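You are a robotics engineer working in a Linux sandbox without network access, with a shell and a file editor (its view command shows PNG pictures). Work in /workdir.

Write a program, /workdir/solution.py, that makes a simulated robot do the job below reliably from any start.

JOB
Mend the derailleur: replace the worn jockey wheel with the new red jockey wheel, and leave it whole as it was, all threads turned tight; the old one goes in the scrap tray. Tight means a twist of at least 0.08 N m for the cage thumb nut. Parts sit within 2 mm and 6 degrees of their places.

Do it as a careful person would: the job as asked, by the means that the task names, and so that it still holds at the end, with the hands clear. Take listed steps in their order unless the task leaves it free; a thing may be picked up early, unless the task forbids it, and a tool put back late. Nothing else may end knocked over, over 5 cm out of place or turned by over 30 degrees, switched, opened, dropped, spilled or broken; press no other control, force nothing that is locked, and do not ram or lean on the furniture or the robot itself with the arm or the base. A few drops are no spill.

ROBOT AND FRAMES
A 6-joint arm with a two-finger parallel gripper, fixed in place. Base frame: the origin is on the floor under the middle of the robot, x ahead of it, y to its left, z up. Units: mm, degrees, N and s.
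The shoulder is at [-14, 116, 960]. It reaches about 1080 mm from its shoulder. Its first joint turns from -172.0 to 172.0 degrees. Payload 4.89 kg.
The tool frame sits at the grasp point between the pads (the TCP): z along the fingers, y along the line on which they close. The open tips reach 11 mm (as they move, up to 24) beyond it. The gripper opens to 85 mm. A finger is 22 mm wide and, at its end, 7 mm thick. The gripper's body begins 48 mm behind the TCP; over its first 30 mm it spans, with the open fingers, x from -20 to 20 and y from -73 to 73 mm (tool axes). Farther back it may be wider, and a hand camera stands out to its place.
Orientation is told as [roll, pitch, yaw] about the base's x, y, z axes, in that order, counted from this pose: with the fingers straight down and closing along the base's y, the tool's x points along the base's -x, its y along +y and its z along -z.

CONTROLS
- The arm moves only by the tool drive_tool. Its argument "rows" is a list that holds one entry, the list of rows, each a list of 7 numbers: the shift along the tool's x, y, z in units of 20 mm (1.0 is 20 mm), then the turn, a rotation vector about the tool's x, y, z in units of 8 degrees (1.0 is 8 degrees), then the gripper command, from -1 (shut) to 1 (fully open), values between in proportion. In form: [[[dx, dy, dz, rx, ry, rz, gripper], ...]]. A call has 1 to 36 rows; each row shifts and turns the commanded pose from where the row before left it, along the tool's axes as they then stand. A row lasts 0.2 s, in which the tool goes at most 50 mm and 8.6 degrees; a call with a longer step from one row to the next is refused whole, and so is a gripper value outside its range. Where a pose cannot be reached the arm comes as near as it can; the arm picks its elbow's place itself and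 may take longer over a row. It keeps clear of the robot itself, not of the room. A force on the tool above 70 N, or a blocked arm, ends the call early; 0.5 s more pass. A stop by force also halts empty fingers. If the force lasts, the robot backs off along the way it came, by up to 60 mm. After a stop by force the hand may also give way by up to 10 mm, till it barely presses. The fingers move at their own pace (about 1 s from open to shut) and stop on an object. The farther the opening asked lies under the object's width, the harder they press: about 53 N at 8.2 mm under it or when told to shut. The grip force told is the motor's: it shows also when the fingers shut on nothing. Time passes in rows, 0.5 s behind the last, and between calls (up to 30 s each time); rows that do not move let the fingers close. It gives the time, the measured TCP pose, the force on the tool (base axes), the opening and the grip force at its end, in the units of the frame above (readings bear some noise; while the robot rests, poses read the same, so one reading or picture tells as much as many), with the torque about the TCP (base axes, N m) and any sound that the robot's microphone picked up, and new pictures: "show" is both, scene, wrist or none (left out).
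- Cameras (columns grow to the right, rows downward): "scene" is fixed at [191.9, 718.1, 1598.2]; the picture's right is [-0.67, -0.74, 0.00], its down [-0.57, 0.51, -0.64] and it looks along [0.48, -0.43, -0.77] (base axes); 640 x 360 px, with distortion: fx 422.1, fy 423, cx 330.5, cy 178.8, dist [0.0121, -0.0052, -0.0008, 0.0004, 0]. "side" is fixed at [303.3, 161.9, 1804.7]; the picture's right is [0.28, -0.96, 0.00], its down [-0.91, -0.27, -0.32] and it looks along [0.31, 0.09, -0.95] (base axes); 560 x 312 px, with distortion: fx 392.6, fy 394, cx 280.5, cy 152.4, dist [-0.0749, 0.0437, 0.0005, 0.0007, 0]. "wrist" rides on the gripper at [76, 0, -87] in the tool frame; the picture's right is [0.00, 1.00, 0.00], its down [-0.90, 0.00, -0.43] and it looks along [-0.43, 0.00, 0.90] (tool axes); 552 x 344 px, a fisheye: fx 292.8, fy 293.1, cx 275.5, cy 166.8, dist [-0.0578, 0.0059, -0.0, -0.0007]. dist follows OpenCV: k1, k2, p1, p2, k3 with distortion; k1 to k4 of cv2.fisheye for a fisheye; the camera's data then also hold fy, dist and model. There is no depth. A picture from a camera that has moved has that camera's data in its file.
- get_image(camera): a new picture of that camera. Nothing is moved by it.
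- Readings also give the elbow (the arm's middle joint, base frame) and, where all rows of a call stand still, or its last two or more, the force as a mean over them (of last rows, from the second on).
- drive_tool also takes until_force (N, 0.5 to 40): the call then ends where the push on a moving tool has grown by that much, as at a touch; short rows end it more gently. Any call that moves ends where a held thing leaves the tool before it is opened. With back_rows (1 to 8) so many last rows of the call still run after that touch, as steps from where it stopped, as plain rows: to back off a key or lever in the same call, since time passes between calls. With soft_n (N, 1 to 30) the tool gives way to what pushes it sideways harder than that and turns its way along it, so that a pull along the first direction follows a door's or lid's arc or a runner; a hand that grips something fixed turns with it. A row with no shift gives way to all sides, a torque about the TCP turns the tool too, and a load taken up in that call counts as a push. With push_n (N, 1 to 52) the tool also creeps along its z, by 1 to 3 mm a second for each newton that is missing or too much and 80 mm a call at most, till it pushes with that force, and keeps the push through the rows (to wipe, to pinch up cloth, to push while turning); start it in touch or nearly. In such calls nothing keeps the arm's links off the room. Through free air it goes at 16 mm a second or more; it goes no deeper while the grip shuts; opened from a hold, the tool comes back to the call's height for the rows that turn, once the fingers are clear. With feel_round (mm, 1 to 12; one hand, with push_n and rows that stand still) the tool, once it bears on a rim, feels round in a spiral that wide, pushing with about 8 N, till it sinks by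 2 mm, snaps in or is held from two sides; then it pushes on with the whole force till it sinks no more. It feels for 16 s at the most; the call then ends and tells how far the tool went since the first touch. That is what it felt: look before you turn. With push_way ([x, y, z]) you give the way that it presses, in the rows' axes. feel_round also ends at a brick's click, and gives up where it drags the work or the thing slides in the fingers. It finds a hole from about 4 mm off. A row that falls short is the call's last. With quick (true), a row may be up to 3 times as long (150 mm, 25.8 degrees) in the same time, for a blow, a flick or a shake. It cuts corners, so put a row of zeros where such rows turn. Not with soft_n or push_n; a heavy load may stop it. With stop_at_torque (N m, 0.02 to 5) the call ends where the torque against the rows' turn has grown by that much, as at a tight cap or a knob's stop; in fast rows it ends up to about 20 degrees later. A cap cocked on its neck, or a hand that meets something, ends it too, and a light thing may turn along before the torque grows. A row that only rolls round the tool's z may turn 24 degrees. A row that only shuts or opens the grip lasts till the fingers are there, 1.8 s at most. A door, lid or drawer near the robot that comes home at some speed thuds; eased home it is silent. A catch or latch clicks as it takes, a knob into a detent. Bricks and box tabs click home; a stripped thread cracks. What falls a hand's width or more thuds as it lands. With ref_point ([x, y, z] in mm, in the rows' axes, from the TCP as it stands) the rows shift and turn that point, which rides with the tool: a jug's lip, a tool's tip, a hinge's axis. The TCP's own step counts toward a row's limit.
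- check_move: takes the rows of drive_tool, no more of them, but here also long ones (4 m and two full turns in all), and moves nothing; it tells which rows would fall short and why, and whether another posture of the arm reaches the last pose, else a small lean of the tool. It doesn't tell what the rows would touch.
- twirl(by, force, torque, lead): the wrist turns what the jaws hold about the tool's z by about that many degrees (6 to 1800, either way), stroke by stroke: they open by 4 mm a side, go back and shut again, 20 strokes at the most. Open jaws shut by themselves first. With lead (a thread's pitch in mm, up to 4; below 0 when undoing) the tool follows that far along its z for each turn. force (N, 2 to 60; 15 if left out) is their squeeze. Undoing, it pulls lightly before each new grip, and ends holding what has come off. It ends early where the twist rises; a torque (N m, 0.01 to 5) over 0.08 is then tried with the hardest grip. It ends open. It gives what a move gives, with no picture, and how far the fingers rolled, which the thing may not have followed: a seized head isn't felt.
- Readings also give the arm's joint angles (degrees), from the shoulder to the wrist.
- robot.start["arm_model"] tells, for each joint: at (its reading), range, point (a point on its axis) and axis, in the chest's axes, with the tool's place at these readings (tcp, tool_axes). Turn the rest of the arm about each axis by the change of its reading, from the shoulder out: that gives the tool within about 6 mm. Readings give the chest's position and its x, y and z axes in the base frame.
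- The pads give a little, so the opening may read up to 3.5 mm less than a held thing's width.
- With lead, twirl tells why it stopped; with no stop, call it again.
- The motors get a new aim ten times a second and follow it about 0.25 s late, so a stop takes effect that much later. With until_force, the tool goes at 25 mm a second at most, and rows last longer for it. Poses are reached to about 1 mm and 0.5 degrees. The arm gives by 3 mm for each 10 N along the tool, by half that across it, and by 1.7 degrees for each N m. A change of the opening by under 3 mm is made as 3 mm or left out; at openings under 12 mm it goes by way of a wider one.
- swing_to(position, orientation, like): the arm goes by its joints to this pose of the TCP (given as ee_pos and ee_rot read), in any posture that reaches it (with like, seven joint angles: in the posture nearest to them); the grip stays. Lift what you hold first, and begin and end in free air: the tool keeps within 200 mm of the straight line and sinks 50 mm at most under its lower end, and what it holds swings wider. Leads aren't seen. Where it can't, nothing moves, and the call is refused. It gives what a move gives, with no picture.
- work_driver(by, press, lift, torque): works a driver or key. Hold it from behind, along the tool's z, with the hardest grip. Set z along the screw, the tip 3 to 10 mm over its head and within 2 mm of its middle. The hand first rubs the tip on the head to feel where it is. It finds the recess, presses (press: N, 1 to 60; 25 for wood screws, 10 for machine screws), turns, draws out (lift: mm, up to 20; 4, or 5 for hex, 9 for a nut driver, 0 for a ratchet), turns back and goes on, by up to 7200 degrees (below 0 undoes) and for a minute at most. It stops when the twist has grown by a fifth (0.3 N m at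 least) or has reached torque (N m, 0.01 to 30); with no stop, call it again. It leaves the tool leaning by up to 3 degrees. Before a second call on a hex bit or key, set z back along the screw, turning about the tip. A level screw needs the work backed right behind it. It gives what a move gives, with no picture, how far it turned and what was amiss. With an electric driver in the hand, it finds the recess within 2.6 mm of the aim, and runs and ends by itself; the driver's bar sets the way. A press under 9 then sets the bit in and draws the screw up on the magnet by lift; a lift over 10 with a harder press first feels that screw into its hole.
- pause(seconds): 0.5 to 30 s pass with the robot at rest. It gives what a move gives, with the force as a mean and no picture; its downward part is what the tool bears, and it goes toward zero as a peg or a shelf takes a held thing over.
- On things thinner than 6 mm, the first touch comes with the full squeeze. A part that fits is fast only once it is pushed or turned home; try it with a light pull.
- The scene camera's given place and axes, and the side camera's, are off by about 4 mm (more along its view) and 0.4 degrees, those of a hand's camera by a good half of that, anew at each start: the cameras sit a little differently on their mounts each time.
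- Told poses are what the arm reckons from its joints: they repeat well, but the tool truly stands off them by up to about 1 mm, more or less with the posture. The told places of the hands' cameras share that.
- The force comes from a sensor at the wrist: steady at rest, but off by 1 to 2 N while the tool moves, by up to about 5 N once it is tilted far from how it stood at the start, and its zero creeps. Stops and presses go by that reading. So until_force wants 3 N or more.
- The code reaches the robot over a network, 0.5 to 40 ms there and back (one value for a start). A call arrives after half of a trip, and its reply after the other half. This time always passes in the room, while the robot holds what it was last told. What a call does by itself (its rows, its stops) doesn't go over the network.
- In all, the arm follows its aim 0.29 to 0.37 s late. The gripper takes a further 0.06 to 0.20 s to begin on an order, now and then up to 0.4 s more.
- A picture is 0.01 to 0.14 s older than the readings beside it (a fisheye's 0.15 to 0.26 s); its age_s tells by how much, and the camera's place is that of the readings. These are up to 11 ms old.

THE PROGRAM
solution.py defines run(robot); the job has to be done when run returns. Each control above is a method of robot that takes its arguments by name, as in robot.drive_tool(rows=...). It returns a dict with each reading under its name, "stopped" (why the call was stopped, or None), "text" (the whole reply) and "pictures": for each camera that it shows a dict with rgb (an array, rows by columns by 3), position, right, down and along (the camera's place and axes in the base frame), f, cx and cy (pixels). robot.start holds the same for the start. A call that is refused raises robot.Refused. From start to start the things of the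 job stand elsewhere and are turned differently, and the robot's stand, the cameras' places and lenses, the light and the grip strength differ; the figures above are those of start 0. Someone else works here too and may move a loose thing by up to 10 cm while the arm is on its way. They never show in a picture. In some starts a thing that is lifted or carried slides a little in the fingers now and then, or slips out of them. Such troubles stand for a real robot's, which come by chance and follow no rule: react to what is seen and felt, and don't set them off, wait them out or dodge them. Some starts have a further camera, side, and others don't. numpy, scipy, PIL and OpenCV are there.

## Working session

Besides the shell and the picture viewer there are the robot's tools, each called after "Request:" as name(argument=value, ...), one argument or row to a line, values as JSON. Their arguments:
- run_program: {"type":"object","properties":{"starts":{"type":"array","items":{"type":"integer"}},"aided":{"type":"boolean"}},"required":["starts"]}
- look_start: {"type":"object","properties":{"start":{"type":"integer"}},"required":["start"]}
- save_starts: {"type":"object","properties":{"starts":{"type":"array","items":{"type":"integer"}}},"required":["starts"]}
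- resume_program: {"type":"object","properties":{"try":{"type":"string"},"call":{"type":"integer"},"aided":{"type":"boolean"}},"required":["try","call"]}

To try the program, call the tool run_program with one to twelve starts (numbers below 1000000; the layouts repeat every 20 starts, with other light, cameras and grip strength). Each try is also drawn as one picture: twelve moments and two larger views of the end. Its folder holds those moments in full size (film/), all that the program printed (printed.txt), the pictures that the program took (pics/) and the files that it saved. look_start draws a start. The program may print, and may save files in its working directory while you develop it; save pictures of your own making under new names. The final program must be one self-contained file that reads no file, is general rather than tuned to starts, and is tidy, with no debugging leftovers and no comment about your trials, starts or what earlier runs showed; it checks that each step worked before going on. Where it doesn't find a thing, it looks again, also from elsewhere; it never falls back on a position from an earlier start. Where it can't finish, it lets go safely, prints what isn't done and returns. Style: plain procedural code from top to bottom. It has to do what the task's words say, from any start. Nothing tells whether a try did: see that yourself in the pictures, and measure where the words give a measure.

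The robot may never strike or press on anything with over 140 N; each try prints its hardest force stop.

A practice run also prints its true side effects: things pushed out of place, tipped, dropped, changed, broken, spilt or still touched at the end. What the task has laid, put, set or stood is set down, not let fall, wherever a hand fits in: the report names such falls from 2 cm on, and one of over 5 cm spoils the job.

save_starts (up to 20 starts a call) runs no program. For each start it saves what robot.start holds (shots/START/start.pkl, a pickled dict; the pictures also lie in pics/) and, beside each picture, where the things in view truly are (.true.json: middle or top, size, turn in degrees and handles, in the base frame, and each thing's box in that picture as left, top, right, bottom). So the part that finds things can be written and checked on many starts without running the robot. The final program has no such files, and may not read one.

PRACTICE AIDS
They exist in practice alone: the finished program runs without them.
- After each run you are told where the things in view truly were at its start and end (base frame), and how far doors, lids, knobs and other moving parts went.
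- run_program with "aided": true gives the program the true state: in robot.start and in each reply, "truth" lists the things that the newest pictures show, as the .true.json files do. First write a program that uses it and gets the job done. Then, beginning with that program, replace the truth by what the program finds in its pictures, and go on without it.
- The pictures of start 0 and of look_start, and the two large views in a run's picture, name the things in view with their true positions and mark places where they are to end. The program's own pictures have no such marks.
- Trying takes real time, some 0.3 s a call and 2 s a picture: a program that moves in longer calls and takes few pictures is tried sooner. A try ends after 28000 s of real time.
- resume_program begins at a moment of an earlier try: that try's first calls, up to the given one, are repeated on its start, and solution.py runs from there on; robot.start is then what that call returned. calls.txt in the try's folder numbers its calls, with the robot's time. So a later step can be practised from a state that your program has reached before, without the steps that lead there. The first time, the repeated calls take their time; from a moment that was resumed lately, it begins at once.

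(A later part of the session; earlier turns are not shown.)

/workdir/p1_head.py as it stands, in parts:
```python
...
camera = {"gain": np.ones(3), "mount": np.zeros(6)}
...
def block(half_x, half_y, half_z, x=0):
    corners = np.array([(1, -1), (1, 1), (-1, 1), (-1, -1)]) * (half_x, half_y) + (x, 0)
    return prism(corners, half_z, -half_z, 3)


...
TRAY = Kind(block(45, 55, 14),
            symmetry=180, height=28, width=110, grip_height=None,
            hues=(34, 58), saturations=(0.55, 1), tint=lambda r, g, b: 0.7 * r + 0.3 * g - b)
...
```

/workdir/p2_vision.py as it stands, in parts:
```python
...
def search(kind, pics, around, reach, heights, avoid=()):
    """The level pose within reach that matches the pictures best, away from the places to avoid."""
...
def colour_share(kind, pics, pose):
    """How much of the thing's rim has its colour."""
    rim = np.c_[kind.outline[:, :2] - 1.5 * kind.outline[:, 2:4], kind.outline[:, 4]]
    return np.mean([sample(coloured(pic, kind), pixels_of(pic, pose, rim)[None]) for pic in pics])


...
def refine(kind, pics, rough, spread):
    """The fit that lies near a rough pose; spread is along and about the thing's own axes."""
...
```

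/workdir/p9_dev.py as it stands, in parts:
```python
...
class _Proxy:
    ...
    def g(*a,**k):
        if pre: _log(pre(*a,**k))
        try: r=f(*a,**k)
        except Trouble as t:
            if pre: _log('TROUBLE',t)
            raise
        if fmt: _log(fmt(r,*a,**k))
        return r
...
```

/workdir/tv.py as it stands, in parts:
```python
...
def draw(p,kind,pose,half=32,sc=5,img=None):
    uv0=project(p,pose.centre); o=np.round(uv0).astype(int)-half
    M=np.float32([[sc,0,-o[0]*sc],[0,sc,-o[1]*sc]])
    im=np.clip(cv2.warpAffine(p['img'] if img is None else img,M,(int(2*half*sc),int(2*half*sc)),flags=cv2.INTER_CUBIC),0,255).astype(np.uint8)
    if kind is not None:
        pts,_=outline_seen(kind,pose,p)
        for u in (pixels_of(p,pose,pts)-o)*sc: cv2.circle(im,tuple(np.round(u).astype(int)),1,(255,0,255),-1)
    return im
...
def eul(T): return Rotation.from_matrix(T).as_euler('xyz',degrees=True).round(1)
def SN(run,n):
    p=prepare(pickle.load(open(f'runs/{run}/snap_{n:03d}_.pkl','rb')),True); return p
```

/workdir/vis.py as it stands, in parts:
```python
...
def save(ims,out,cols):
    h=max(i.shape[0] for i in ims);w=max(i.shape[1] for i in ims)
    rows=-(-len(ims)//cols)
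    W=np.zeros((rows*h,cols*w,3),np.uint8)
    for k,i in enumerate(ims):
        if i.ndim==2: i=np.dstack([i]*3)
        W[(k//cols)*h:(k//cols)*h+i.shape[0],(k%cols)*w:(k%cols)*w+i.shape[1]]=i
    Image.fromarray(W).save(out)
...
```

View /workdir/runs/011_start8/film.png

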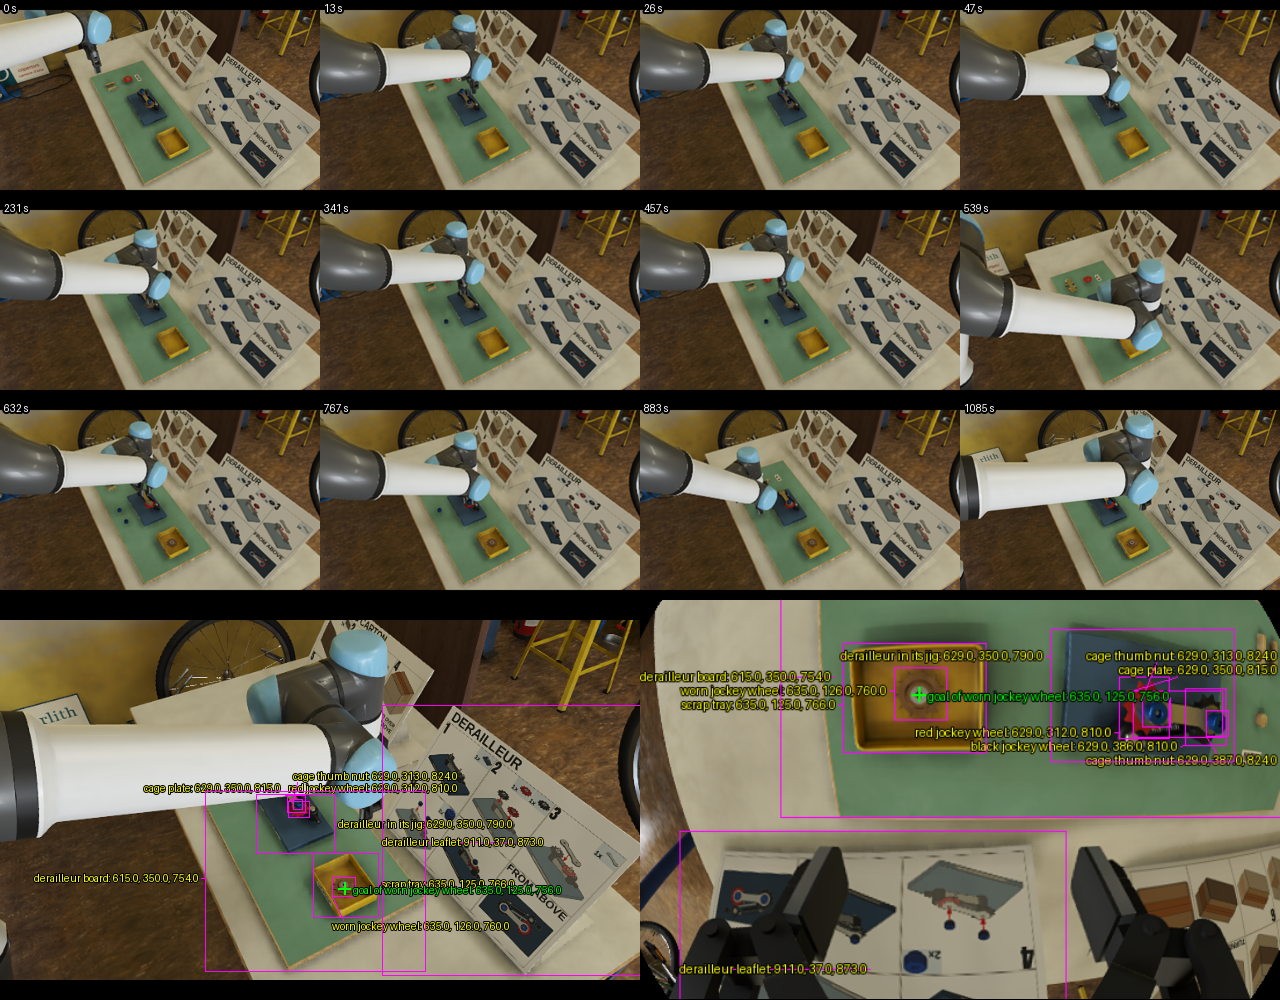

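```bash
cd /workdir && cat > t10.py <<'E'
exec(open('tv.py').read())
ims=[]
for R in ('011_start7','011_start8'):
    camera['mount']=SN(R,20)['mount']
    for ns in ((18,19),(3,4),(9,10)):
        ps=[SN(R,n) for n in ns]
        for tint in (None,lambda r,g,b:200*(b-0.8*g)/(b+g+15)):
            K=TRAY._replace(outline=block(55,95,7),hues=(180,225),saturations=(.15,.55),tint=tint,height=14)
            q=search(K,ps,np.array([630,350,0.]),70,[759])
            f=refine(K,ps,q,[4,4,.01,.01,.01,5]); g=refine(K,ps,q,[4,4,4,.01,.01,5]); print(R,ns,f.pose.centre.round(2),eul(f.pose.turn),round(f.support,2),round(colour_share(K,ps,f.pose),2),g.pose.centre.round(2),round(g.support,2))
        if ns[0]==18 and R[-1]=='7': ims+=[draw(p,K,f.pose,170,2) for p in ps]
vis.save(ims,'v/a.png',2)
E
python3 t10.py
```

```text
011_start7 (18, 19) [630.63 349.78 759.  ] [0.  0.  0.3] 0.55 0.53 [631.11 351.73 756.9 ] 0.62
011_start7 (18, 19) [630.28 352.54 759.  ] [0.  0.  0.2] 0.62 0.55 [630.53 353.46 757.23] 0.64
011_start7 (3, 4) [630.96 349.43 759.  ] [0.  0.  0.5] 0.64 0.49 [632.65 350.81 754.56] 0.83
011_start7 (3, 4) [631.1  349.65 759.  ] [-0.  0. -0.] 0.75 0.49 [631.71 349.66 754.83] 0.96
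011_start7 (9, 10) [630.9 351.5 759. ] [-0.  0.  0.] 0.46 0.49 [630.89 351.24 756.44] 0.84
011_start7 (9, 10) [630.09 349.66 759.  ] [-0.  0.  0.] 0.66 0.61 [630.19 349.81 757.19] 0.93
011_start8 (18, 19) [629.87 352.16 759.  ] [-0.   0.   0.2] 0.53 0.51 [630.81 353.39 756.26] 0.61
011_start8 (18, 19) [629.73 347.76 759.  ] [0.  0.  0.1] 0.38 0.54 [630.14 353.6  756.96] 0.6
011_start8 (3, 4) [630.57 350.24 759.  ] [0. 0. 0.] 0.61 0.53 [633.97 349.51 751.77] 0.83
011_start8 (3, 4) [631.18 349.82 759.  ] [-0.  0. -0.] 0.76 0.52 [631.79 349.86 754.98] 0.97
011_start8 (9, 10) [630.91 350.11 759.  ] [-0.   0.   0.2] 0.67 0.65 [631.06 351.09 756.87] 0.82
011_start8 (9, 10) [630.2  350.04 759.  ] [-0.  0.  0.] 0.84 0.78 [630.33 349.95 757.62] 0.94
```

View /workdir/v/a.png

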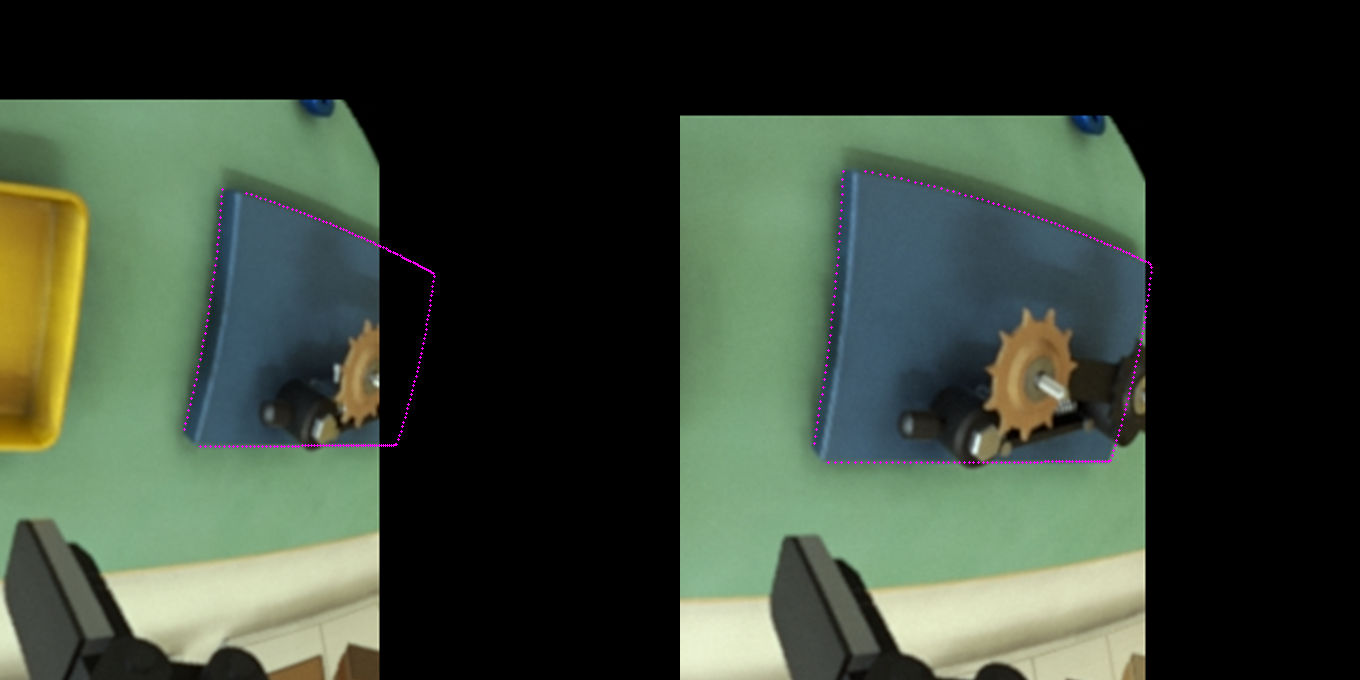

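```bash
cd /workdir && cat p1_head.py
```

```text
"""Replace the worn jockey wheel of a derailleur with the new red one.

The wrist camera finds each part by its outline, on the bench and in the hand.
Heights are checked by touch. Lengths are in mm, angles in degrees. A pose is a
centre and a turn (a rotation matrix, which is a mere yaw for a level thing).
"""
from collections import namedtuple

import cv2
import numpy as np
from scipy.optimize import least_squares
from scipy.spatial.transform import Rotation

UP = np.array([0.0, 0.0, 1.0])
TOOL_AXES = np.diag([-1.0, 1.0, -1.0])

# The green board and the derailleur in its jig. Heights count from the nuts' centres.
BOARD_SIZE = (300.0, 640.0)
BOARD_COLOUR = np.array([115.0, 155.0, 115.0])
STUD_SPACING = 74.0
PLATE_SEAT, WHEEL_SEAT, BOARD_TOP = -8.5, -14.0, -72.0
STUD_TIP, THREAD_START, TRAVEL = 4.0, 5.0, 45.0
TOOTH = 360 / 11
THREAD_PITCH = 0.8
TRAY_FLOOR = 4.0
NUT_TORQUE = 0.15
ATTEMPTS = 6

Pose = namedtuple("Pose", "centre turn")
Fit = namedtuple("Fit", "pose support kind")
Kind = namedtuple("Kind", "outline symmetry height width grip_height hues saturations tint")


class Trouble(Exception):
    """A step went wrong in a way that another attempt may mend."""


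# What has been learnt of the cameras, the bench and the hand.
camera = {"gain": np.ones(3), "mount": np.zeros(6)}
bench = {}
hand = {}


# ---------------------------------------------------------------- geometry

def turned(rotation_vector):
    return Rotation.from_rotvec(rotation_vector, degrees=True).as_matrix()


def yawed(yaw):
    return turned(yaw * UP)


def rotation_vector(turn):
    return Rotation.from_matrix(turn).as_rotvec(degrees=True)


def yaw_of(turn):
    return np.degrees(np.arctan2(turn[1, 0] - turn[0, 1], turn[0, 0] + turn[1, 1]))


def tilt_of(turn):
    return np.degrees(np.arccos(np.clip(turn[2, 2], -1, 1)))


def nearest_yaw(yaw, symmetry, wanted):
    """Of the yaws that look alike, the one nearest to the wanted one."""
    return wanted + (yaw - wanted + symmetry / 2) % symmetry - symmetry / 2


def apart(a, b):
    """The level distance between points."""
    return np.linalg.norm((a - b)[..., :2], axis=-1)


def at_height(point, z):
    return np.array([point[0], point[1], z])


# ---------------------------------------------------------------- outlines of the things

def arc(radius, degrees):
    return np.c_[radius * np.cos(np.radians(degrees)), radius * np.sin(np.radians(degrees))]


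def prism(corners, top, bottom, pitch):
    """Rows of x, y, outward normal, top and bottom, along corners that have the solid on their left."""
    ring = np.vstack([corners, corners[0]])
    length = np.r_[0, np.cumsum(np.linalg.norm(np.diff(ring, axis=0), axis=1))]
    count = round(length[-1] / pitch)
    marks = (np.arange(count) + 0.5) * length[-1] / count
    before, points, after = (np.c_[np.interp(marks + d, length, ring[:, 0]), np.interp(marks + d, length, ring[:, 1])]
                             for d in (-0.3, 0, 0.3))
    along = (after - before) / np.linalg.norm(after - before, axis=1, keepdims=True)
    return np.c_[points, along[:, 1], -along[:, 0], np.full(count, top), np.full(count, bottom)]


def disc(radius, top, bottom):
    return prism(arc(radius, np.arange(0, 360, 5)), top, bottom, 1.2)


def hole(radius, height, x=0):
    return prism(arc(radius, np.arange(360, 0, -5)) + (x, 0), height, height, 0.8)


def block(half_x, half_y, half_z, x=0):
    corners = np.array([(1, -1), (1, 1), (-1, 1), (-1, -1)]) * (half_x, half_y) + (x, 0)
    return prism(corners, half_z, -half_z, 3)


def wheel_outline(angles, radii):
    """Teeth of the given profile, one of them along y, round the metal bearing."""
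    degrees = np.arange(0, 360, 0.5)
    teeth = arc(np.interp(degrees, angles, radii, period=TOOTH), degrees + 90)
    return np.vstack([prism(teeth, 1.1, -1.1, 1.5), hole(8.2, 4)])


def lying_nut_outline():
    """A nut on its side, its head towards x: the edges of its faces stand on circles."""
    half = np.array([(-7, -6), (-2, -6), (-2, -9.1), (7, -9.1)])
    outline = prism(np.vstack([half, half[::-1] * (1, -1)]), 0, 0, 1)
    radius = np.where(outline[:, 0] < -2.1, 6, 9.1)
    rise = np.sqrt(np.maximum(radius ** 2 - outline[:, 1] ** 2, 0))
    return np.c_[outline[:, :4], rise, -rise]


def plate_outline():
    """A waisted strip along x with a hole in each round end."""
    x = STUD_SPACING / 2
    end = np.vstack([(21, -8.1), arc(14, np.arange(-118, 119, 4)) + (x, 0), (21, 8.1)])
    return np.vstack([prism(np.vstack([end, -end]), 1.5, -1.5, 2), hole(2.7, 1.5, x), hole(2.7, 1.5, -x)])


# A part is gripped across its y, with the TCP at grip_height over its centre.
# The tint is a mix of red, green and blue in which the thing stands out.
NUT = Kind(np.vstack([disc(9, 7, 7), disc(9.1, 6.6, -1.7), hole(3.2, 7)]),
           symmetry=0, height=14, width=19, grip_height=20.5,
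           hues=(195, 235), saturations=(0.5, 1), tint=lambda r, g, b: b - 0.7 * r - 0.3 * g)
UPTURNED_NUT = NUT._replace(outline=np.vstack([disc(9.1, 1.7, -6.6), disc(6, 7, 7), hole(3.2, 7)]))
LYING_NUT = NUT._replace(outline=lying_nut_outline(), symmetry=360, height=19,
                         tint=lambda r, g, b: 200 * (b - r) / (b + r + 15))
PLATE = Kind(plate_outline(),
             symmetry=180, height=3, width=16, grip_height=21.5,
             hues=(-60, 85), saturations=(0, 1), tint=None)
WORN_WHEEL = Kind(wheel_outline([-16.4, -6, 0, 5], [18.6, 19.1, 23, 19.1]),
                  symmetry=TOOTH, height=8, width=46, grip_height=17.7,
                  hues=(22, 42), saturations=(0.35, 0.72), tint=None)
NEW_WHEEL = Kind(wheel_outline([-16.4, -8, 0, 8], [18.8, 19.8, 23.3, 19.8]),
                 symmetry=TOOTH, height=8, width=46, grip_height=17.7,
                 hues=(-15, 18), saturations=(0.3, 1), tint=lambda r, g, b: r - g)
TRAY = Kind(block(45, 55, 14),
            symmetry=180, height=28, width=110, grip_height=None,
            hues=(34, 58), saturations=(0.55, 1), tint=lambda r, g, b: 0.7 * r + 0.3 * g - b)
RESTS = Kind(np.vstack([block(4, 22, 5.75, x) for x in (-15.5, 15.5)]),
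             symmetry=180, height=11.5, width=44, grip_height=None,
             hues=(28, 60), saturations=(0.25, 0.7), tint=lambda r, g, b: r - 0.7 * g)
```

```bash
cd /workdir && cat p2_vision.py
```

```text
# ---------------------------------------------------------------- pictures

def greenish(img, least):
    r, g, b = cv2.split(cv2.GaussianBlur(img, (0, 0), 1.0) + 5)
    return (g * g > least ** 2 * r * b) & (g > r) & (g > b)


def prepare(raw, on_wrist):
    """A picture with its colours balanced on the green board."""
    img = np.asarray(raw["rgb"], np.float32)
    green = greenish(img, 1.15)
    if green.mean() > 0.03:
        camera["gain"] = BOARD_COLOUR / np.median(img[green], axis=0)
    return dict(raw, img=(img * camera["gain"]).astype(np.float32), on_wrist=on_wrist,
                axes=np.array([raw["right"], raw["down"], raw["along"]], float),
                position=np.array(raw["position"], float))


def project(pic, points):
    """The pixels of points in the base frame; the wrist camera's mount is corrected."""
    local = (points - pic["position"]) @ pic["axes"].T
    if pic["on_wrist"]:
        local = (local - camera["mount"][:3]) @ turned(camera["mount"][3:])
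    x, y, z = np.moveaxis(local, -1, 0)
    k = pic.get("dist", np.zeros(5))
    if pic.get("model") == "fisheye":
        radius = np.hypot(x, y) + 1e-9
        angle = np.arctan2(radius, z)
        scale = angle * np.polyval([k[3], k[2], k[1], k[0], 1], angle ** 2) / radius
    else:
        z = np.maximum(z, 1.0)
        scale = np.polyval([k[1], k[0], 1], np.minimum((x * x + y * y) / (z * z), 1.0)) / z
    return np.stack([pic["cx"] + pic["f"] * x * scale, pic["cy"] + pic.get("fy", pic["f"]) * y * scale], -1)


def pixels_of(pic, pose, points):
    return project(pic, pose.centre + points @ pose.turn.T)


def sample(img, pixels):
    pixels = pixels.astype(np.float32)
    return cv2.remap(img.astype(np.float32), pixels[..., 0], pixels[..., 1], cv2.INTER_LINEAR)


def level_grid(centre, half, step=1.0):
    """The points of a level square round centre: rows go along x, columns along y."""
    ticks = np.arange(-round(half / step), round(half / step) + 1) * step
    x, y = np.meshgrid(ticks, ticks, indexing="ij")
    return centre + np.stack([x, y, 0 * x], -1)


def coloured(pic, kind):
    """Where the picture has the colour of a kind of thing."""
    hue, saturation, _ = cv2.split(cv2.cvtColor(pic["img"], cv2.COLOR_RGB2HSV))
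    return (((hue - kind.hues[0]) % 360 <= kind.hues[1] - kind.hues[0])
            & (saturation >= kind.saturations[0]) & (saturation <= kind.saturations[1]))


def tinted(pic, kind):
    """The picture in the tint that sets a kind of thing off, or in all colours for a dull thing."""
    if kind.tint is None:
        return 10 * np.sqrt(pic["img"])
    return np.maximum(kind.tint(*cv2.split(pic["img"])), 0)


def find_board(pic):
    """The board's rough pose, its y along its length; its known width gives its distance."""
    grid = level_grid(at_height(pic["position"] + 600 * pic["axes"][2], pic["position"][2] - 500), 800, 2)
    green = sample(greenish(pic["img"], 1.2), project(pic, grid)) > 0.5
    green = cv2.morphologyEx(green.astype(np.uint8), cv2.MORPH_OPEN, np.ones((3, 3), np.uint8))
    contours, _ = cv2.findContours(green, cv2.RETR_EXTERNAL, cv2.CHAIN_APPROX_SIMPLE)
    if not contours:
        return None
    corners = cv2.boxPoints(cv2.minAreaRect(max(contours, key=cv2.contourArea)))
    corners = grid[0, 0] + 2 * np.c_[corners[:, ::-1], np.zeros(4)]
    short, long = sorted(np.diff(corners[:3], axis=0), key=np.linalg.norm)
    if not 1.6 * np.linalg.norm(short) < np.linalg.norm(long) < 2.35 * np.linalg.norm(short):
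        return None
    centre = pic["position"] + (corners.mean(0) - pic["position"]) * BOARD_SIZE[0] / np.linalg.norm(short)
    return Pose(centre, yawed(nearest_yaw(np.degrees(np.arctan2(short[1], short[0])), 180, 0)))


# ---------------------------------------------------------------- searching for an outline

def edge_field(pic, kind, grid):
    """On a level grid: the edges' doubled directions (two layers) and the thing's colour."""
    pixels = project(pic, grid)
    flat = np.atleast_3d(cv2.GaussianBlur(sample(tinted(pic, kind), pixels), (0, 0), 1.2))
    slope = np.gradient(flat, axis=0) + 1j * np.gradient(flat, axis=1)
    edge = (slope ** 2).sum(-1) / ((np.abs(slope) ** 2).sum(-1) + 16)
    return np.dstack([edge.real, edge.imag, sample(coloured(pic, kind), pixels)]).astype(np.float32)


def stencil(kind, yaw, half, step):
    """Weights that give an edge field a score of 1 where it shows the thing at this yaw."""
    turn = yawed(yaw)[:2, :2]
    points, normals = kind.outline[:, :2] @ turn.T / step, kind.outline[:, 2:4] @ turn.T
    doubled = (normals @ [1, 1j]) ** 2
    weights = np.zeros((2 * half + 1, 2 * half + 1, 3), np.float32)
    for layer, (inset, weight) in enumerate([(0, 0.6 * doubled.real), (0, 0.6 * doubled.imag), (1.5, 0.4)]):
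        cells = np.round(points - inset * normals).astype(int) + half
        np.add.at(weights[..., layer], (cells[:, 0], cells[:, 1]), weight / len(points))
    return weights


def search(kind, pics, around, reach, heights, avoid=()):
    """The level pose within reach that matches the pictures best, away from the places to avoid."""
    size = np.linalg.norm(kind.outline[:, :2], axis=1).max()
    step = max(1.0, size / 22)
    half, cells = int(size / step) + 2, int(reach / step)
    yaws = np.linspace(0, kind.symmetry, int(np.radians(kind.symmetry) * size / step / 2) + 1, endpoint=False)
    stencils = [stencil(kind, yaw, half, step) for yaw in yaws]
    places = level_grid(around, cells * step, step)
    handicap = 0.0003 * apart(places, around) + sum(apart(places, other) < 14 for other in avoid)
    best, best_score = None, -np.inf
    for z in heights:
        grid = level_grid(at_height(around, z + kind.outline[0, 4]), (cells + half) * step, step)
        field = sum(edge_field(pic, kind, grid) for pic in pics) / len(pics)
        for yaw, weights in zip(yaws, stencils):
            score = cv2.matchTemplate(field, weights, cv2.TM_CCORR) - handicap
            cell = np.unravel_index(np.argmax(score), score.shape)
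            if score[cell] > best_score:
                best, best_score = Pose(at_height(places[cell], z), yawed(yaw)), score[cell]
    return best


def colour_share(kind, pics, pose):
    """How much of the thing's rim has its colour."""
    rim = np.c_[kind.outline[:, :2] - 1.5 * kind.outline[:, 2:4], kind.outline[:, 4]]
    return np.mean([sample(coloured(pic, kind), pixels_of(pic, pose, rim)[None]) for pic in pics])


# ---------------------------------------------------------------- fitting an outline

def outline_seen(kind, pose, pic):
    """A thing's outline as a camera sees it: points and outward normals in the thing's own frame."""
    xy, normal, top, bottom = np.split(kind.outline, [2, 4, 5], axis=1)
    eye = (pic["position"] - pose.centre) @ pose.turn
    wall_shows = ((eye[:2] - xy) * normal).sum(1, keepdims=True) > 0
    return np.c_[xy, np.where(wall_shows, bottom, top)], np.c_[normal, 0 * top]


def find_edges(pic, kind, pose, reach):
    """For each outline point, the picture's best edge within reach (pixels) across the outline."""
    points, normals = outline_seen(kind, pose, pic)
    pixels = pixels_of(pic, pose, points)
    along = pixels_of(pic, pose, points + 0.3 * np.cross(UP, normals)) - pixels
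    across = along[:, ::-1] * [1, -1] / (np.linalg.norm(along, axis=1, keepdims=True) + 1e-9)
    across *= np.sign((across * (pixels_of(pic, pose, points + 0.3 * normals) - pixels)).sum(1, keepdims=True))
    offsets = np.arange(-10 * reach - 8, 10 * reach + 9) / 10
    img = cv2.GaussianBlur(tinted(pic, kind), (0, 0), 0.6)
    profile = sample(img, pixels[:, None] + offsets[:, None] * across[:, None])
    fading, offsets = profile[:, :-16] - profile[:, 16:], offsets[8:-8]
    strength = np.linalg.norm(fading, axis=-1) if kind.tint is None else fading
    best = np.argmax(strength * (1 - 0.25 * (offsets / reach) ** 2), axis=1)
    in_picture = np.all((pixels > 4) & (pixels < np.array(img.shape[1::-1]) - 5), axis=1)
    found = in_picture & (strength[np.arange(len(best)), best] > 6) & (np.abs(offsets[best]) < reach - 0.15)
    return points[found], (pixels + offsets[best, None] * across)[found], across[found]


def fit_outlines(kind, pics, poses_of, spread, reaches):
    """Fit the parameters of poses_of, each likely within its spread of zero, to the pictures' edges.

    Gives the parameters and the share of the outlines that lies on an edge.
    """
    def misses(values):
        return np.concatenate([((pixels_of(pic, pose, points) - pixels) * across).sum(1)
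                               for pose, views in zip(poses_of(values), edges)
                               for pic, (points, pixels, across) in zip(pics, views)])

    spread = np.array(spread, float)
    fitted = np.zeros(len(spread))
    for reach in reaches:
        edges = [[find_edges(pic, kind, pose, reach) for pic in pics] for pose in poses_of(fitted)]
        for _ in range(3):
            weight = 1 / np.hypot(1, 4 * misses(fitted) / reach)
            fitted = least_squares(lambda v: np.r_[weight * misses(v), v / spread], fitted, x_scale=spread).x
    return fitted, np.sum(np.abs(misses(fitted)) < 0.9) / (len(kind.outline) * len(pics) * len(edges))


def refine(kind, pics, rough, spread):
    """The fit that lies near a rough pose; spread is along and about the thing's own axes."""
    def poses_of(v):
        return [Pose(rough.centre + rough.turn @ v[:3], rough.turn @ turned(v[3:]))]

    spread = np.array(spread, float)
    if not kind.symmetry:
        spread[5] = 0.01
    fitted, support = fit_outlines(kind, pics, poses_of, spread, (6, 4, 3, 2, 2))
    return Fit(poses_of(fitted)[0], support, kind)


def best_of(fits):
    return max(fits, key=lambda fit: fit.support)


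def recognise(kind, pics, around, heights, avoid):
    """The best fit of a kind of thing round a point: level, unless it fits clearly better leaning."""
    rough = search(kind, pics, around, 70, heights, avoid)
    yaws = range(0, 360, 45) if kind is LYING_NUT else [0]
    level = best_of(refine(kind, pics, Pose(rough.centre, rough.turn @ yawed(yaw)), [4, 4, 4, 0.01, 0.01, 10])
                    for yaw in yaws)
    if level.support > 0.8 or kind is LYING_NUT or kind.grip_height is None:
        return level
    leaning = best_of(refine(kind, pics, Pose(level.pose.centre, level.pose.turn @ turned(lean)), [4, 4, 4, 8, 8, 10])
                      for lean in ([0, 0, 0], [15, 0, 0], [-15, 0, 0], [0, 15, 0], [0, -15, 0]))
    return leaning if leaning.support > level.support + 0.12 else level
```

```bash
cd /workdir && cat p3_motion.py
```

```text
# ---------------------------------------------------------------- moving the hand

def tip_reach(opening):
    """How far the fingertips stand beyond the TCP; they swing on links as they close."""
    return np.sqrt(57.5 ** 2 - (opening / 2 - 5.7) ** 2) - 33


def note(reply, fresh_aim=False):
    """Keep a reply's readings. The arm's aim starts anew from them once a call has bent its way."""
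    turn = Rotation.from_euler("xyz", reply["ee_rot"], degrees=True).as_matrix()
    hand.update(reply=reply, pose=Pose(np.array(reply["ee_pos"], float), turn))
    if fresh_aim or reply.get("stopped"):
        hand.update(aim=hand["pose"], readings=1)
    return reply


def check_hold(robot):
    """Raise Trouble if the part that should be in the fingers is not."""
    part, reply = hand["part"], hand["reply"]
    if part and (reply["grasp_force"] < 5 or abs(reply["finger_gap"] - part["kind"].width) > 4.5):
        part["pose"] = held_pose()
        hand["part"] = None
        note(robot.pause(seconds=2))
        raise Trouble(f"the {part['name']} is not in the fingers")


def drive(robot, steps, **options):
    """Run steps (a shift in mm and a rotation vector, in the tool's axes). Tells whether they were stopped."""
    grip = np.clip(hand["opening"] / 42.5 - 1, -1, 1)
    rows = [[float(value) for value in (*step[:3] / 20, *step[3:] / 8, grip)] for step in np.array(steps)]
    for first in range(0, len(rows), 36):
        reply = note(robot.drive_tool(rows=[rows[first:first + 36]], **options), fresh_aim="push_n" in options)
        check_hold(robot)
        if reply["stopped"]:
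            return True
    return False


def move(robot, position, turn=None, step=30, touch=None):
    """Go straight to a pose. With touch (N), tells whether a touch ended the move."""
    start = hand["aim"]
    turn = start.turn if turn is None else turn
    mid_range = hand["pose"].turn @ yawed(hand["reply"]["joint angles"][-1])
    first, last = rotation_vector(mid_range.T @ start.turn), rotation_vector(mid_range.T @ turn)
    shift = position - start.centre
    count = int(max(np.linalg.norm(shift) / step, np.linalg.norm(last - first) / 8)) + 1
    frames = [mid_range @ turned(vector) @ TOOL_AXES for vector in np.linspace(first, last, count + 1)]
    steps = [np.r_[a.T @ shift / count, rotation_vector(a.T @ b)] for a, b in zip(frames, frames[1:])]
    hand["aim"] = Pose(position, turn)
    if touch:
        return drive(robot, steps, until_force=touch)
    if drive(robot, steps + [np.zeros(6)]) or np.linalg.norm(hand["pose"].centre - position) > 6:
        raise Trouble("the arm did not get to its aim")
    # The readings scatter round the aim that the arm keeps, so their mean tells it best.
    hand["readings"] = min(hand["readings"] + 1, 6)
    hand["aim"] = Pose(position + (hand["pose"].centre - position) / hand["readings"],
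                       turn @ turned(rotation_vector(turn.T @ hand["pose"].turn) / hand["readings"]))
    return False


def set_opening(robot, opening):
    hand["opening"] = opening
    drive(robot, [np.zeros(6)])


def rise(robot):
    """Go straight up to the height at which the hand clears everything."""
    start = hand["aim"].centre
    missing = bench["travel"] - start[2]
    if missing > 2:
        if move(robot, start + min(missing, 26) * UP, step=4, touch=12):
            raise Trouble("the hand is caught")
        move(robot, start + missing * UP, step=20)


def travel(robot, point, turn, opening=None, above=0):
    """Go over a point at the clear height, or that much above it."""
    rise(robot)
    if opening is not None:
        hand["opening"] = opening
    move(robot, at_height(point, bench["travel"] + above), turn)


def descend(robot, position, slow, beyond=0):
    """Go down to a position or beyond it, the last stretch slowly and along the fingers. Tells of a touch."""
    back = hand["aim"].turn[:, 2]
    if (hand["aim"].centre - position)[2] > slow + 1 and move(robot, position + slow * back, step=5, touch=5):
        return True
    return move(robot, position - beyond * back, step=1, touch=3)


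def reach_for(robot, position, turn, opening, slow, beyond=0):
    """Bring the empty hand down to a pose from above. Tells of a touch."""
    travel(robot, position + slow * turn[:, 2], turn, opening)
    set_opening(robot, opening)
    return descend(robot, position, slow, beyond)


def feel_height(robot, point, turn, slow=4):
    """The height of the surface near a point, felt with the shut fingers."""
    if not reach_for(robot, point + tip_reach(0) * UP, turn, 0, slow, beyond=slow):
        raise Trouble("the fingers felt nothing where a part should be")
    drive(robot, np.zeros((6, 6)), push_n=4)
    height = hand["pose"].centre[2] - tip_reach(0)
    rise(robot)
    return height


# ---------------------------------------------------------------- finding things

def snap(robot, name="wrist"):
    return prepare(robot.get_image(camera=name)["pictures"][name], name == "wrist")


def view_from(robot, point, above, yaw=0, sides=(-35, 35)):
    """Wrist pictures of a point from beside each other; the hand does not go behind the board."""
    board = bench["board"]
    turn = board.turn @ yawed(yaw)
    pics = []
    for side in sides:
        local = (point + turn @ [30, side, 0] - board.centre) @ board.turn
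        local[0] = min(local[0], BOARD_SIZE[0] / 2 - 20)
        travel(robot, board.centre + board.turn @ local, turn, None if hand["part"] else 85, above)
        pics.append(snap(robot))
    return pics


def resting_heights(kind, step):
    """Heights of a thing's centre, from the table beside the board up to the top of the derailleur."""
    highest = 4 if kind.grip_height is None else 80
    return bench["board"].centre[2] + kind.height / 2 + np.arange(-12, highest, step)


def look_closely(robot, kinds, guess, yaw, avoid):
    """The fit of a thing near a guess, in one of its postures, and the pictures that show it; or None."""
    for _ in range(3):
        pics = view_from(robot, guess, 0, yaw)
        fits = []
        for kind in kinds:
            if not fits or best_of(fits).support < 0.75:
                fits.append(recognise(kind, pics, guess, resting_heights(kind, 6), avoid))
        fit = best_of(fits)
        if fit.support < 0.45 or colour_share(fit.kind, pics, fit.pose) < 0.4:
            return None
        if apart(fit.pose.centre, guess) < 25:
            return (fit, pics) if fit.support > 0.6 else None
        guess = fit.pose.centre
    return None


def locate(robot, thing):
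    """Find a thing where it was last seen, else from farther off and from other sides."""
    board, last = bench["board"], thing["pose"]
    kinds, avoid = [thing["kind"]], []
    if any(nut is thing for nut in bench["nuts"]):
        kinds = [NUT, LYING_NUT, UPTURNED_NUT]
        avoid = [nut["pose"].centre for nut in bench["nuts"] if nut is not thing]
    lookouts = [(last.centre, 90, 0, 160), (board.centre - board.turn @ [40, 0, 0], 190, 0, 400),
                (last.centre, 90, 70, 160), (last.centre, 90, -70, 160),
                *((board.centre + board.turn @ [0, y, 0], 130, 0, 240) for y in (-220, 220))]
    found = look_closely(robot, kinds, last.centre, 0, avoid)
    for point, above, yaw, reach in lookouts:
        if found is None:
            pics = view_from(robot, point, above, yaw)
            guess = search(kinds[0], pics, point, reach, resting_heights(kinds[0], 12), avoid)
            found = look_closely(robot, kinds, guess.centre, yaw, avoid)
    if found is None:
        raise Trouble(f"the {thing['name']} is not to be seen")
    (pose, _, kind), pics = found
    if kind.symmetry:
        yaw = yaw_of(pose.turn)
        pose = Pose(pose.centre, pose.turn @ yawed(nearest_yaw(yaw, kind.symmetry, yaw_of(last.turn)) - yaw))
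    thing.update(kind=kind, pose=pose, pics=pics)
    return pose


def free_spot(robot, near, radius):
    """The point of the board nearest to near that has bare board all round it."""
    pic, = view_from(robot, near, 70, sides=[0])
    grid = level_grid(at_height(near, bench["board"].centre[2]), 250, 2)
    bare = sample(greenish(pic["img"], 1.2), project(pic, grid)) > 0.5
    room = 2 * cv2.distanceTransform(bare.astype(np.uint8), cv2.DIST_L2, 5)
    cost = apart(grid, near) + 50 * np.maximum(radius - room, 0)
    return grid[np.unravel_index(np.argmin(cost), cost.shape)]


# ---------------------------------------------------------------- holding parts

def held_pose():
    """Where the held part is, from where it sits in the hand."""
    pose, held = hand["pose"], hand["held"]
    return Pose(pose.centre + pose.turn @ held.centre, pose.turn @ held.turn)


def keep_in_hand(part, pose):
    own = hand["pose"]
    hand.update(part=part, held=Pose((pose.centre - own.centre) @ own.turn, own.turn.T @ pose.turn))


def grip(robot, part, pose):
    """Shut the fingers on a part at a pose; they centre it between them."""
    set_opening(robot, part["kind"].width - 7)
    keep_in_hand(part, pose)
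    hand["held"].centre[1] = 0
    check_hold(robot)


def let_go(robot):
    part = hand["part"]
    part.update(pose=held_pose(), blocked=[])
    hand["part"] = None
    set_opening(robot, part["kind"].width + 10)


def clutter(part, turn):
    """How unlike the ground round a part the places look where the fingers would go."""
    kind, pose = part["kind"], part["pose"]
    foot = Pose(pose.centre - kind.height / 2 * UP, turn)
    fingers = np.array([(x, side * (kind.width / 2 + y), 0) for x in range(-12, 13, 4)
                        for y in (5, 9, 13, 17, 25, 35) for side in (-1, 1)], float)
    ring = np.c_[arc(kind.width / 2 + 6, np.arange(0, 360, 10)), np.zeros(36)]
    unlike = []
    for pic in part["pics"]:
        ground = np.median(sample(pic["img"], pixels_of(pic, foot, ring)[None])[0], axis=0)
        unlike.append(np.abs(sample(pic["img"], pixels_of(pic, foot, fingers)[None]) - ground))
    return np.mean(unlike)


def grip_turn(part):
    """The hand's turn for a part: square to its sides or teeth, with room for the fingers."""
    pose, symmetry = part["pose"], part["kind"].symmetry
    period = {0: 15, TOOTH: TOOTH / 2}.get(symmetry, 180)
    on_stud = min(apart(pose.centre, stud) for stud in bench["studs"]) < 5
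    wanted = yaw_of(bench["jig"].turn) + (20 if period == 180 else 0)
    own, count = yaw_of(pose.turn), int(90 / period)
    yaws = nearest_yaw(own, period, wanted) + period * np.arange(-count, count + 1)
    turns = [pose.turn @ yawed(yaw - own) for yaw in yaws]
    costs = [0.1 * abs(yaw - wanted) + (0 if on_stud else clutter(part, turn))
             + 30 * sum(abs(nearest_yaw(yaw, 180, blocked) - blocked) < 25 for blocked in part["blocked"])
             for yaw, turn in zip(yaws, turns)]
    return turns[np.argmin(costs)]


def pick(robot, part):
    """Grip a part where it has just been located, and lift it to the clear height."""
    kind, pose = part["kind"], part["pose"]
    turn = grip_turn(part)
    back = turn[:, 2]
    position = pose.centre + kind.grip_height * back
    if reach_for(robot, position, turn, kind.width + 12, slow=kind.height / 2 + 8):
        if (hand["pose"].centre - position) @ back > 2.5:
            part["blocked"].append(yaw_of(turn))
            raise Trouble(f"something is in the fingers' way to the {part['name']}")
        move(robot, hand["aim"].centre + back * (tip_reach(kind.width) - tip_reach(hand["opening"])), step=1)
    grip(robot, part, pose)
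    rise(robot)


def see_held(robot):
    """Measure where the part sits in the fingers, since it may have slid."""
    part, expected = hand["part"], held_pose()
    kind, pics, axes = part["kind"], [snap(robot)], hand["pose"].turn
    fit = refine(kind, pics, expected, [3, 3, 0.1, 0.1, 0.1, 5])
    slid = refine(kind, pics, fit.pose, [3, 3, 3, 3, 8, 8])
    if slid.support < 0.75:
        starts = [Pose(expected.centre + x * axes[:, 0], turned(pitch * axes[:, 1]) @ expected.turn)
                  for x in (-8, -4, 0, 4, 8) for pitch in (-20, -10, 0, 10, 20)]
        slid = best_of(refine(kind, pics, start, [3, 3, 3, 3, 8, 8]) for start in starts)
    if slid.support > fit.support + 0.06 or abs(slid.pose.centre[2] - fit.pose.centre[2]) > 3:
        fit = slid
    keep_in_hand(part, fit.pose)
    if fit.support < 0.55 or tilt_of(hand["held"].turn) > 6:
        raise Trouble(f"the {part['name']} sits askew in the fingers")


def lower(robot, centre, turn, slow, beyond):
    """Carry the held part over a centre and lower it till it touches. Gives its height over that centre."""
    position = centre - turn @ hand["held"].centre
    travel(robot, position, turn)
    if not descend(robot, position, slow, beyond):
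        raise Trouble(f"nothing is there to bear the {hand['part']['name']}")
    return held_pose().centre[2] - centre[2]


def set_down(robot, surface, turn):
    """Set the held part down on a point of a surface, with the hand at that turn."""
    part = hand["part"]
    if lower(robot, surface + part["kind"].height / 2 * UP, turn, slow=8, beyond=8) > 7:
        raise Trouble(f"something lies where the {part['name']} was to go")
    let_go(robot)
    rise(robot)


def thread_on(robot, target, slack):
    """Lower the held part over the studs to within slack of its target, feeling for the holes; let it go."""
    def hand_turn():
        yaw = yaw_of(target.turn) - yaw_of(hand["held"].turn)
        return yawed(yaw if part["kind"] is PLATE else nearest_yaw(yaw, TOOTH, yaw_of(bench["jig"].turn)))

    def height_left():
        return held_pose().centre[2] - target.centre[2]

    part = hand["part"]
    on_tips = bench["jig"].centre[2] + STUD_TIP + part["kind"].height / 2 - target.centre[2]
    travel(robot, target.centre - hand_turn() @ hand["held"].centre, hand_turn())
    see_held(robot)
    if on_tips - 3 < lower(robot, target.centre, hand_turn(), slow=on_tips + 4, beyond=5) < on_tips + 4:
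        drive(robot, np.zeros((3, 6)), push_n=5, feel_round=3)
    if not -4 < height_left() < on_tips - 3 or apart(held_pose().centre, target.centre) > 4:
        raise Trouble(f"the {part['name']} does not go onto the stud")
    for radius in (0.8, 1.3):
        if height_left() > slack:
            circle = np.vstack([(0, 0), arc(radius, np.arange(0, 361, 30)), (0, 0)])
            drive(robot, np.c_[np.diff(circle, axis=0), np.zeros((len(circle) - 1, 4))], push_n=4)
    let_go(robot)


def tip_nut(robot, nut):
    """Grip a fallen nut with the hand pitched one way and set it down with the hand pitched the other way.

    That takes an upturned nut onto its side, and a lying one onto its collar.
    """
    pose = nut["pose"]
    if nut["kind"] is LYING_NUT:
        heading, pitches, point = pose.turn, (48, -35), pose.centre + 2.5 * pose.turn[:, 0]
    else:
        heading, pitches, point = bench["board"].turn @ yawed(90), (-25, 50), pose.centre
    before, after = (heading @ turned([0, pitch, 0]) for pitch in pitches)
    arm = tip_reach(NUT.width) - 2
    position = point + arm * before[:, 2]
    if reach_for(robot, position, before, NUT.width + 12, slow=12) and hand["pose"].centre[2] > position[2] + 3:
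        raise Trouble("something is in the fingers' way to the thumb nut")
    grip(robot, nut, pose)
    position = point + arm * after[:, 2]
    travel(robot, position, after)
    if not (move(robot, position + 12 * UP, step=5, touch=5) or move(robot, position - 6 * UP, step=1, touch=3)):
        raise Trouble("nothing is there to bear the thumb nut")
    let_go(robot)
    nut["pose"] = pose
    rise(robot)
```

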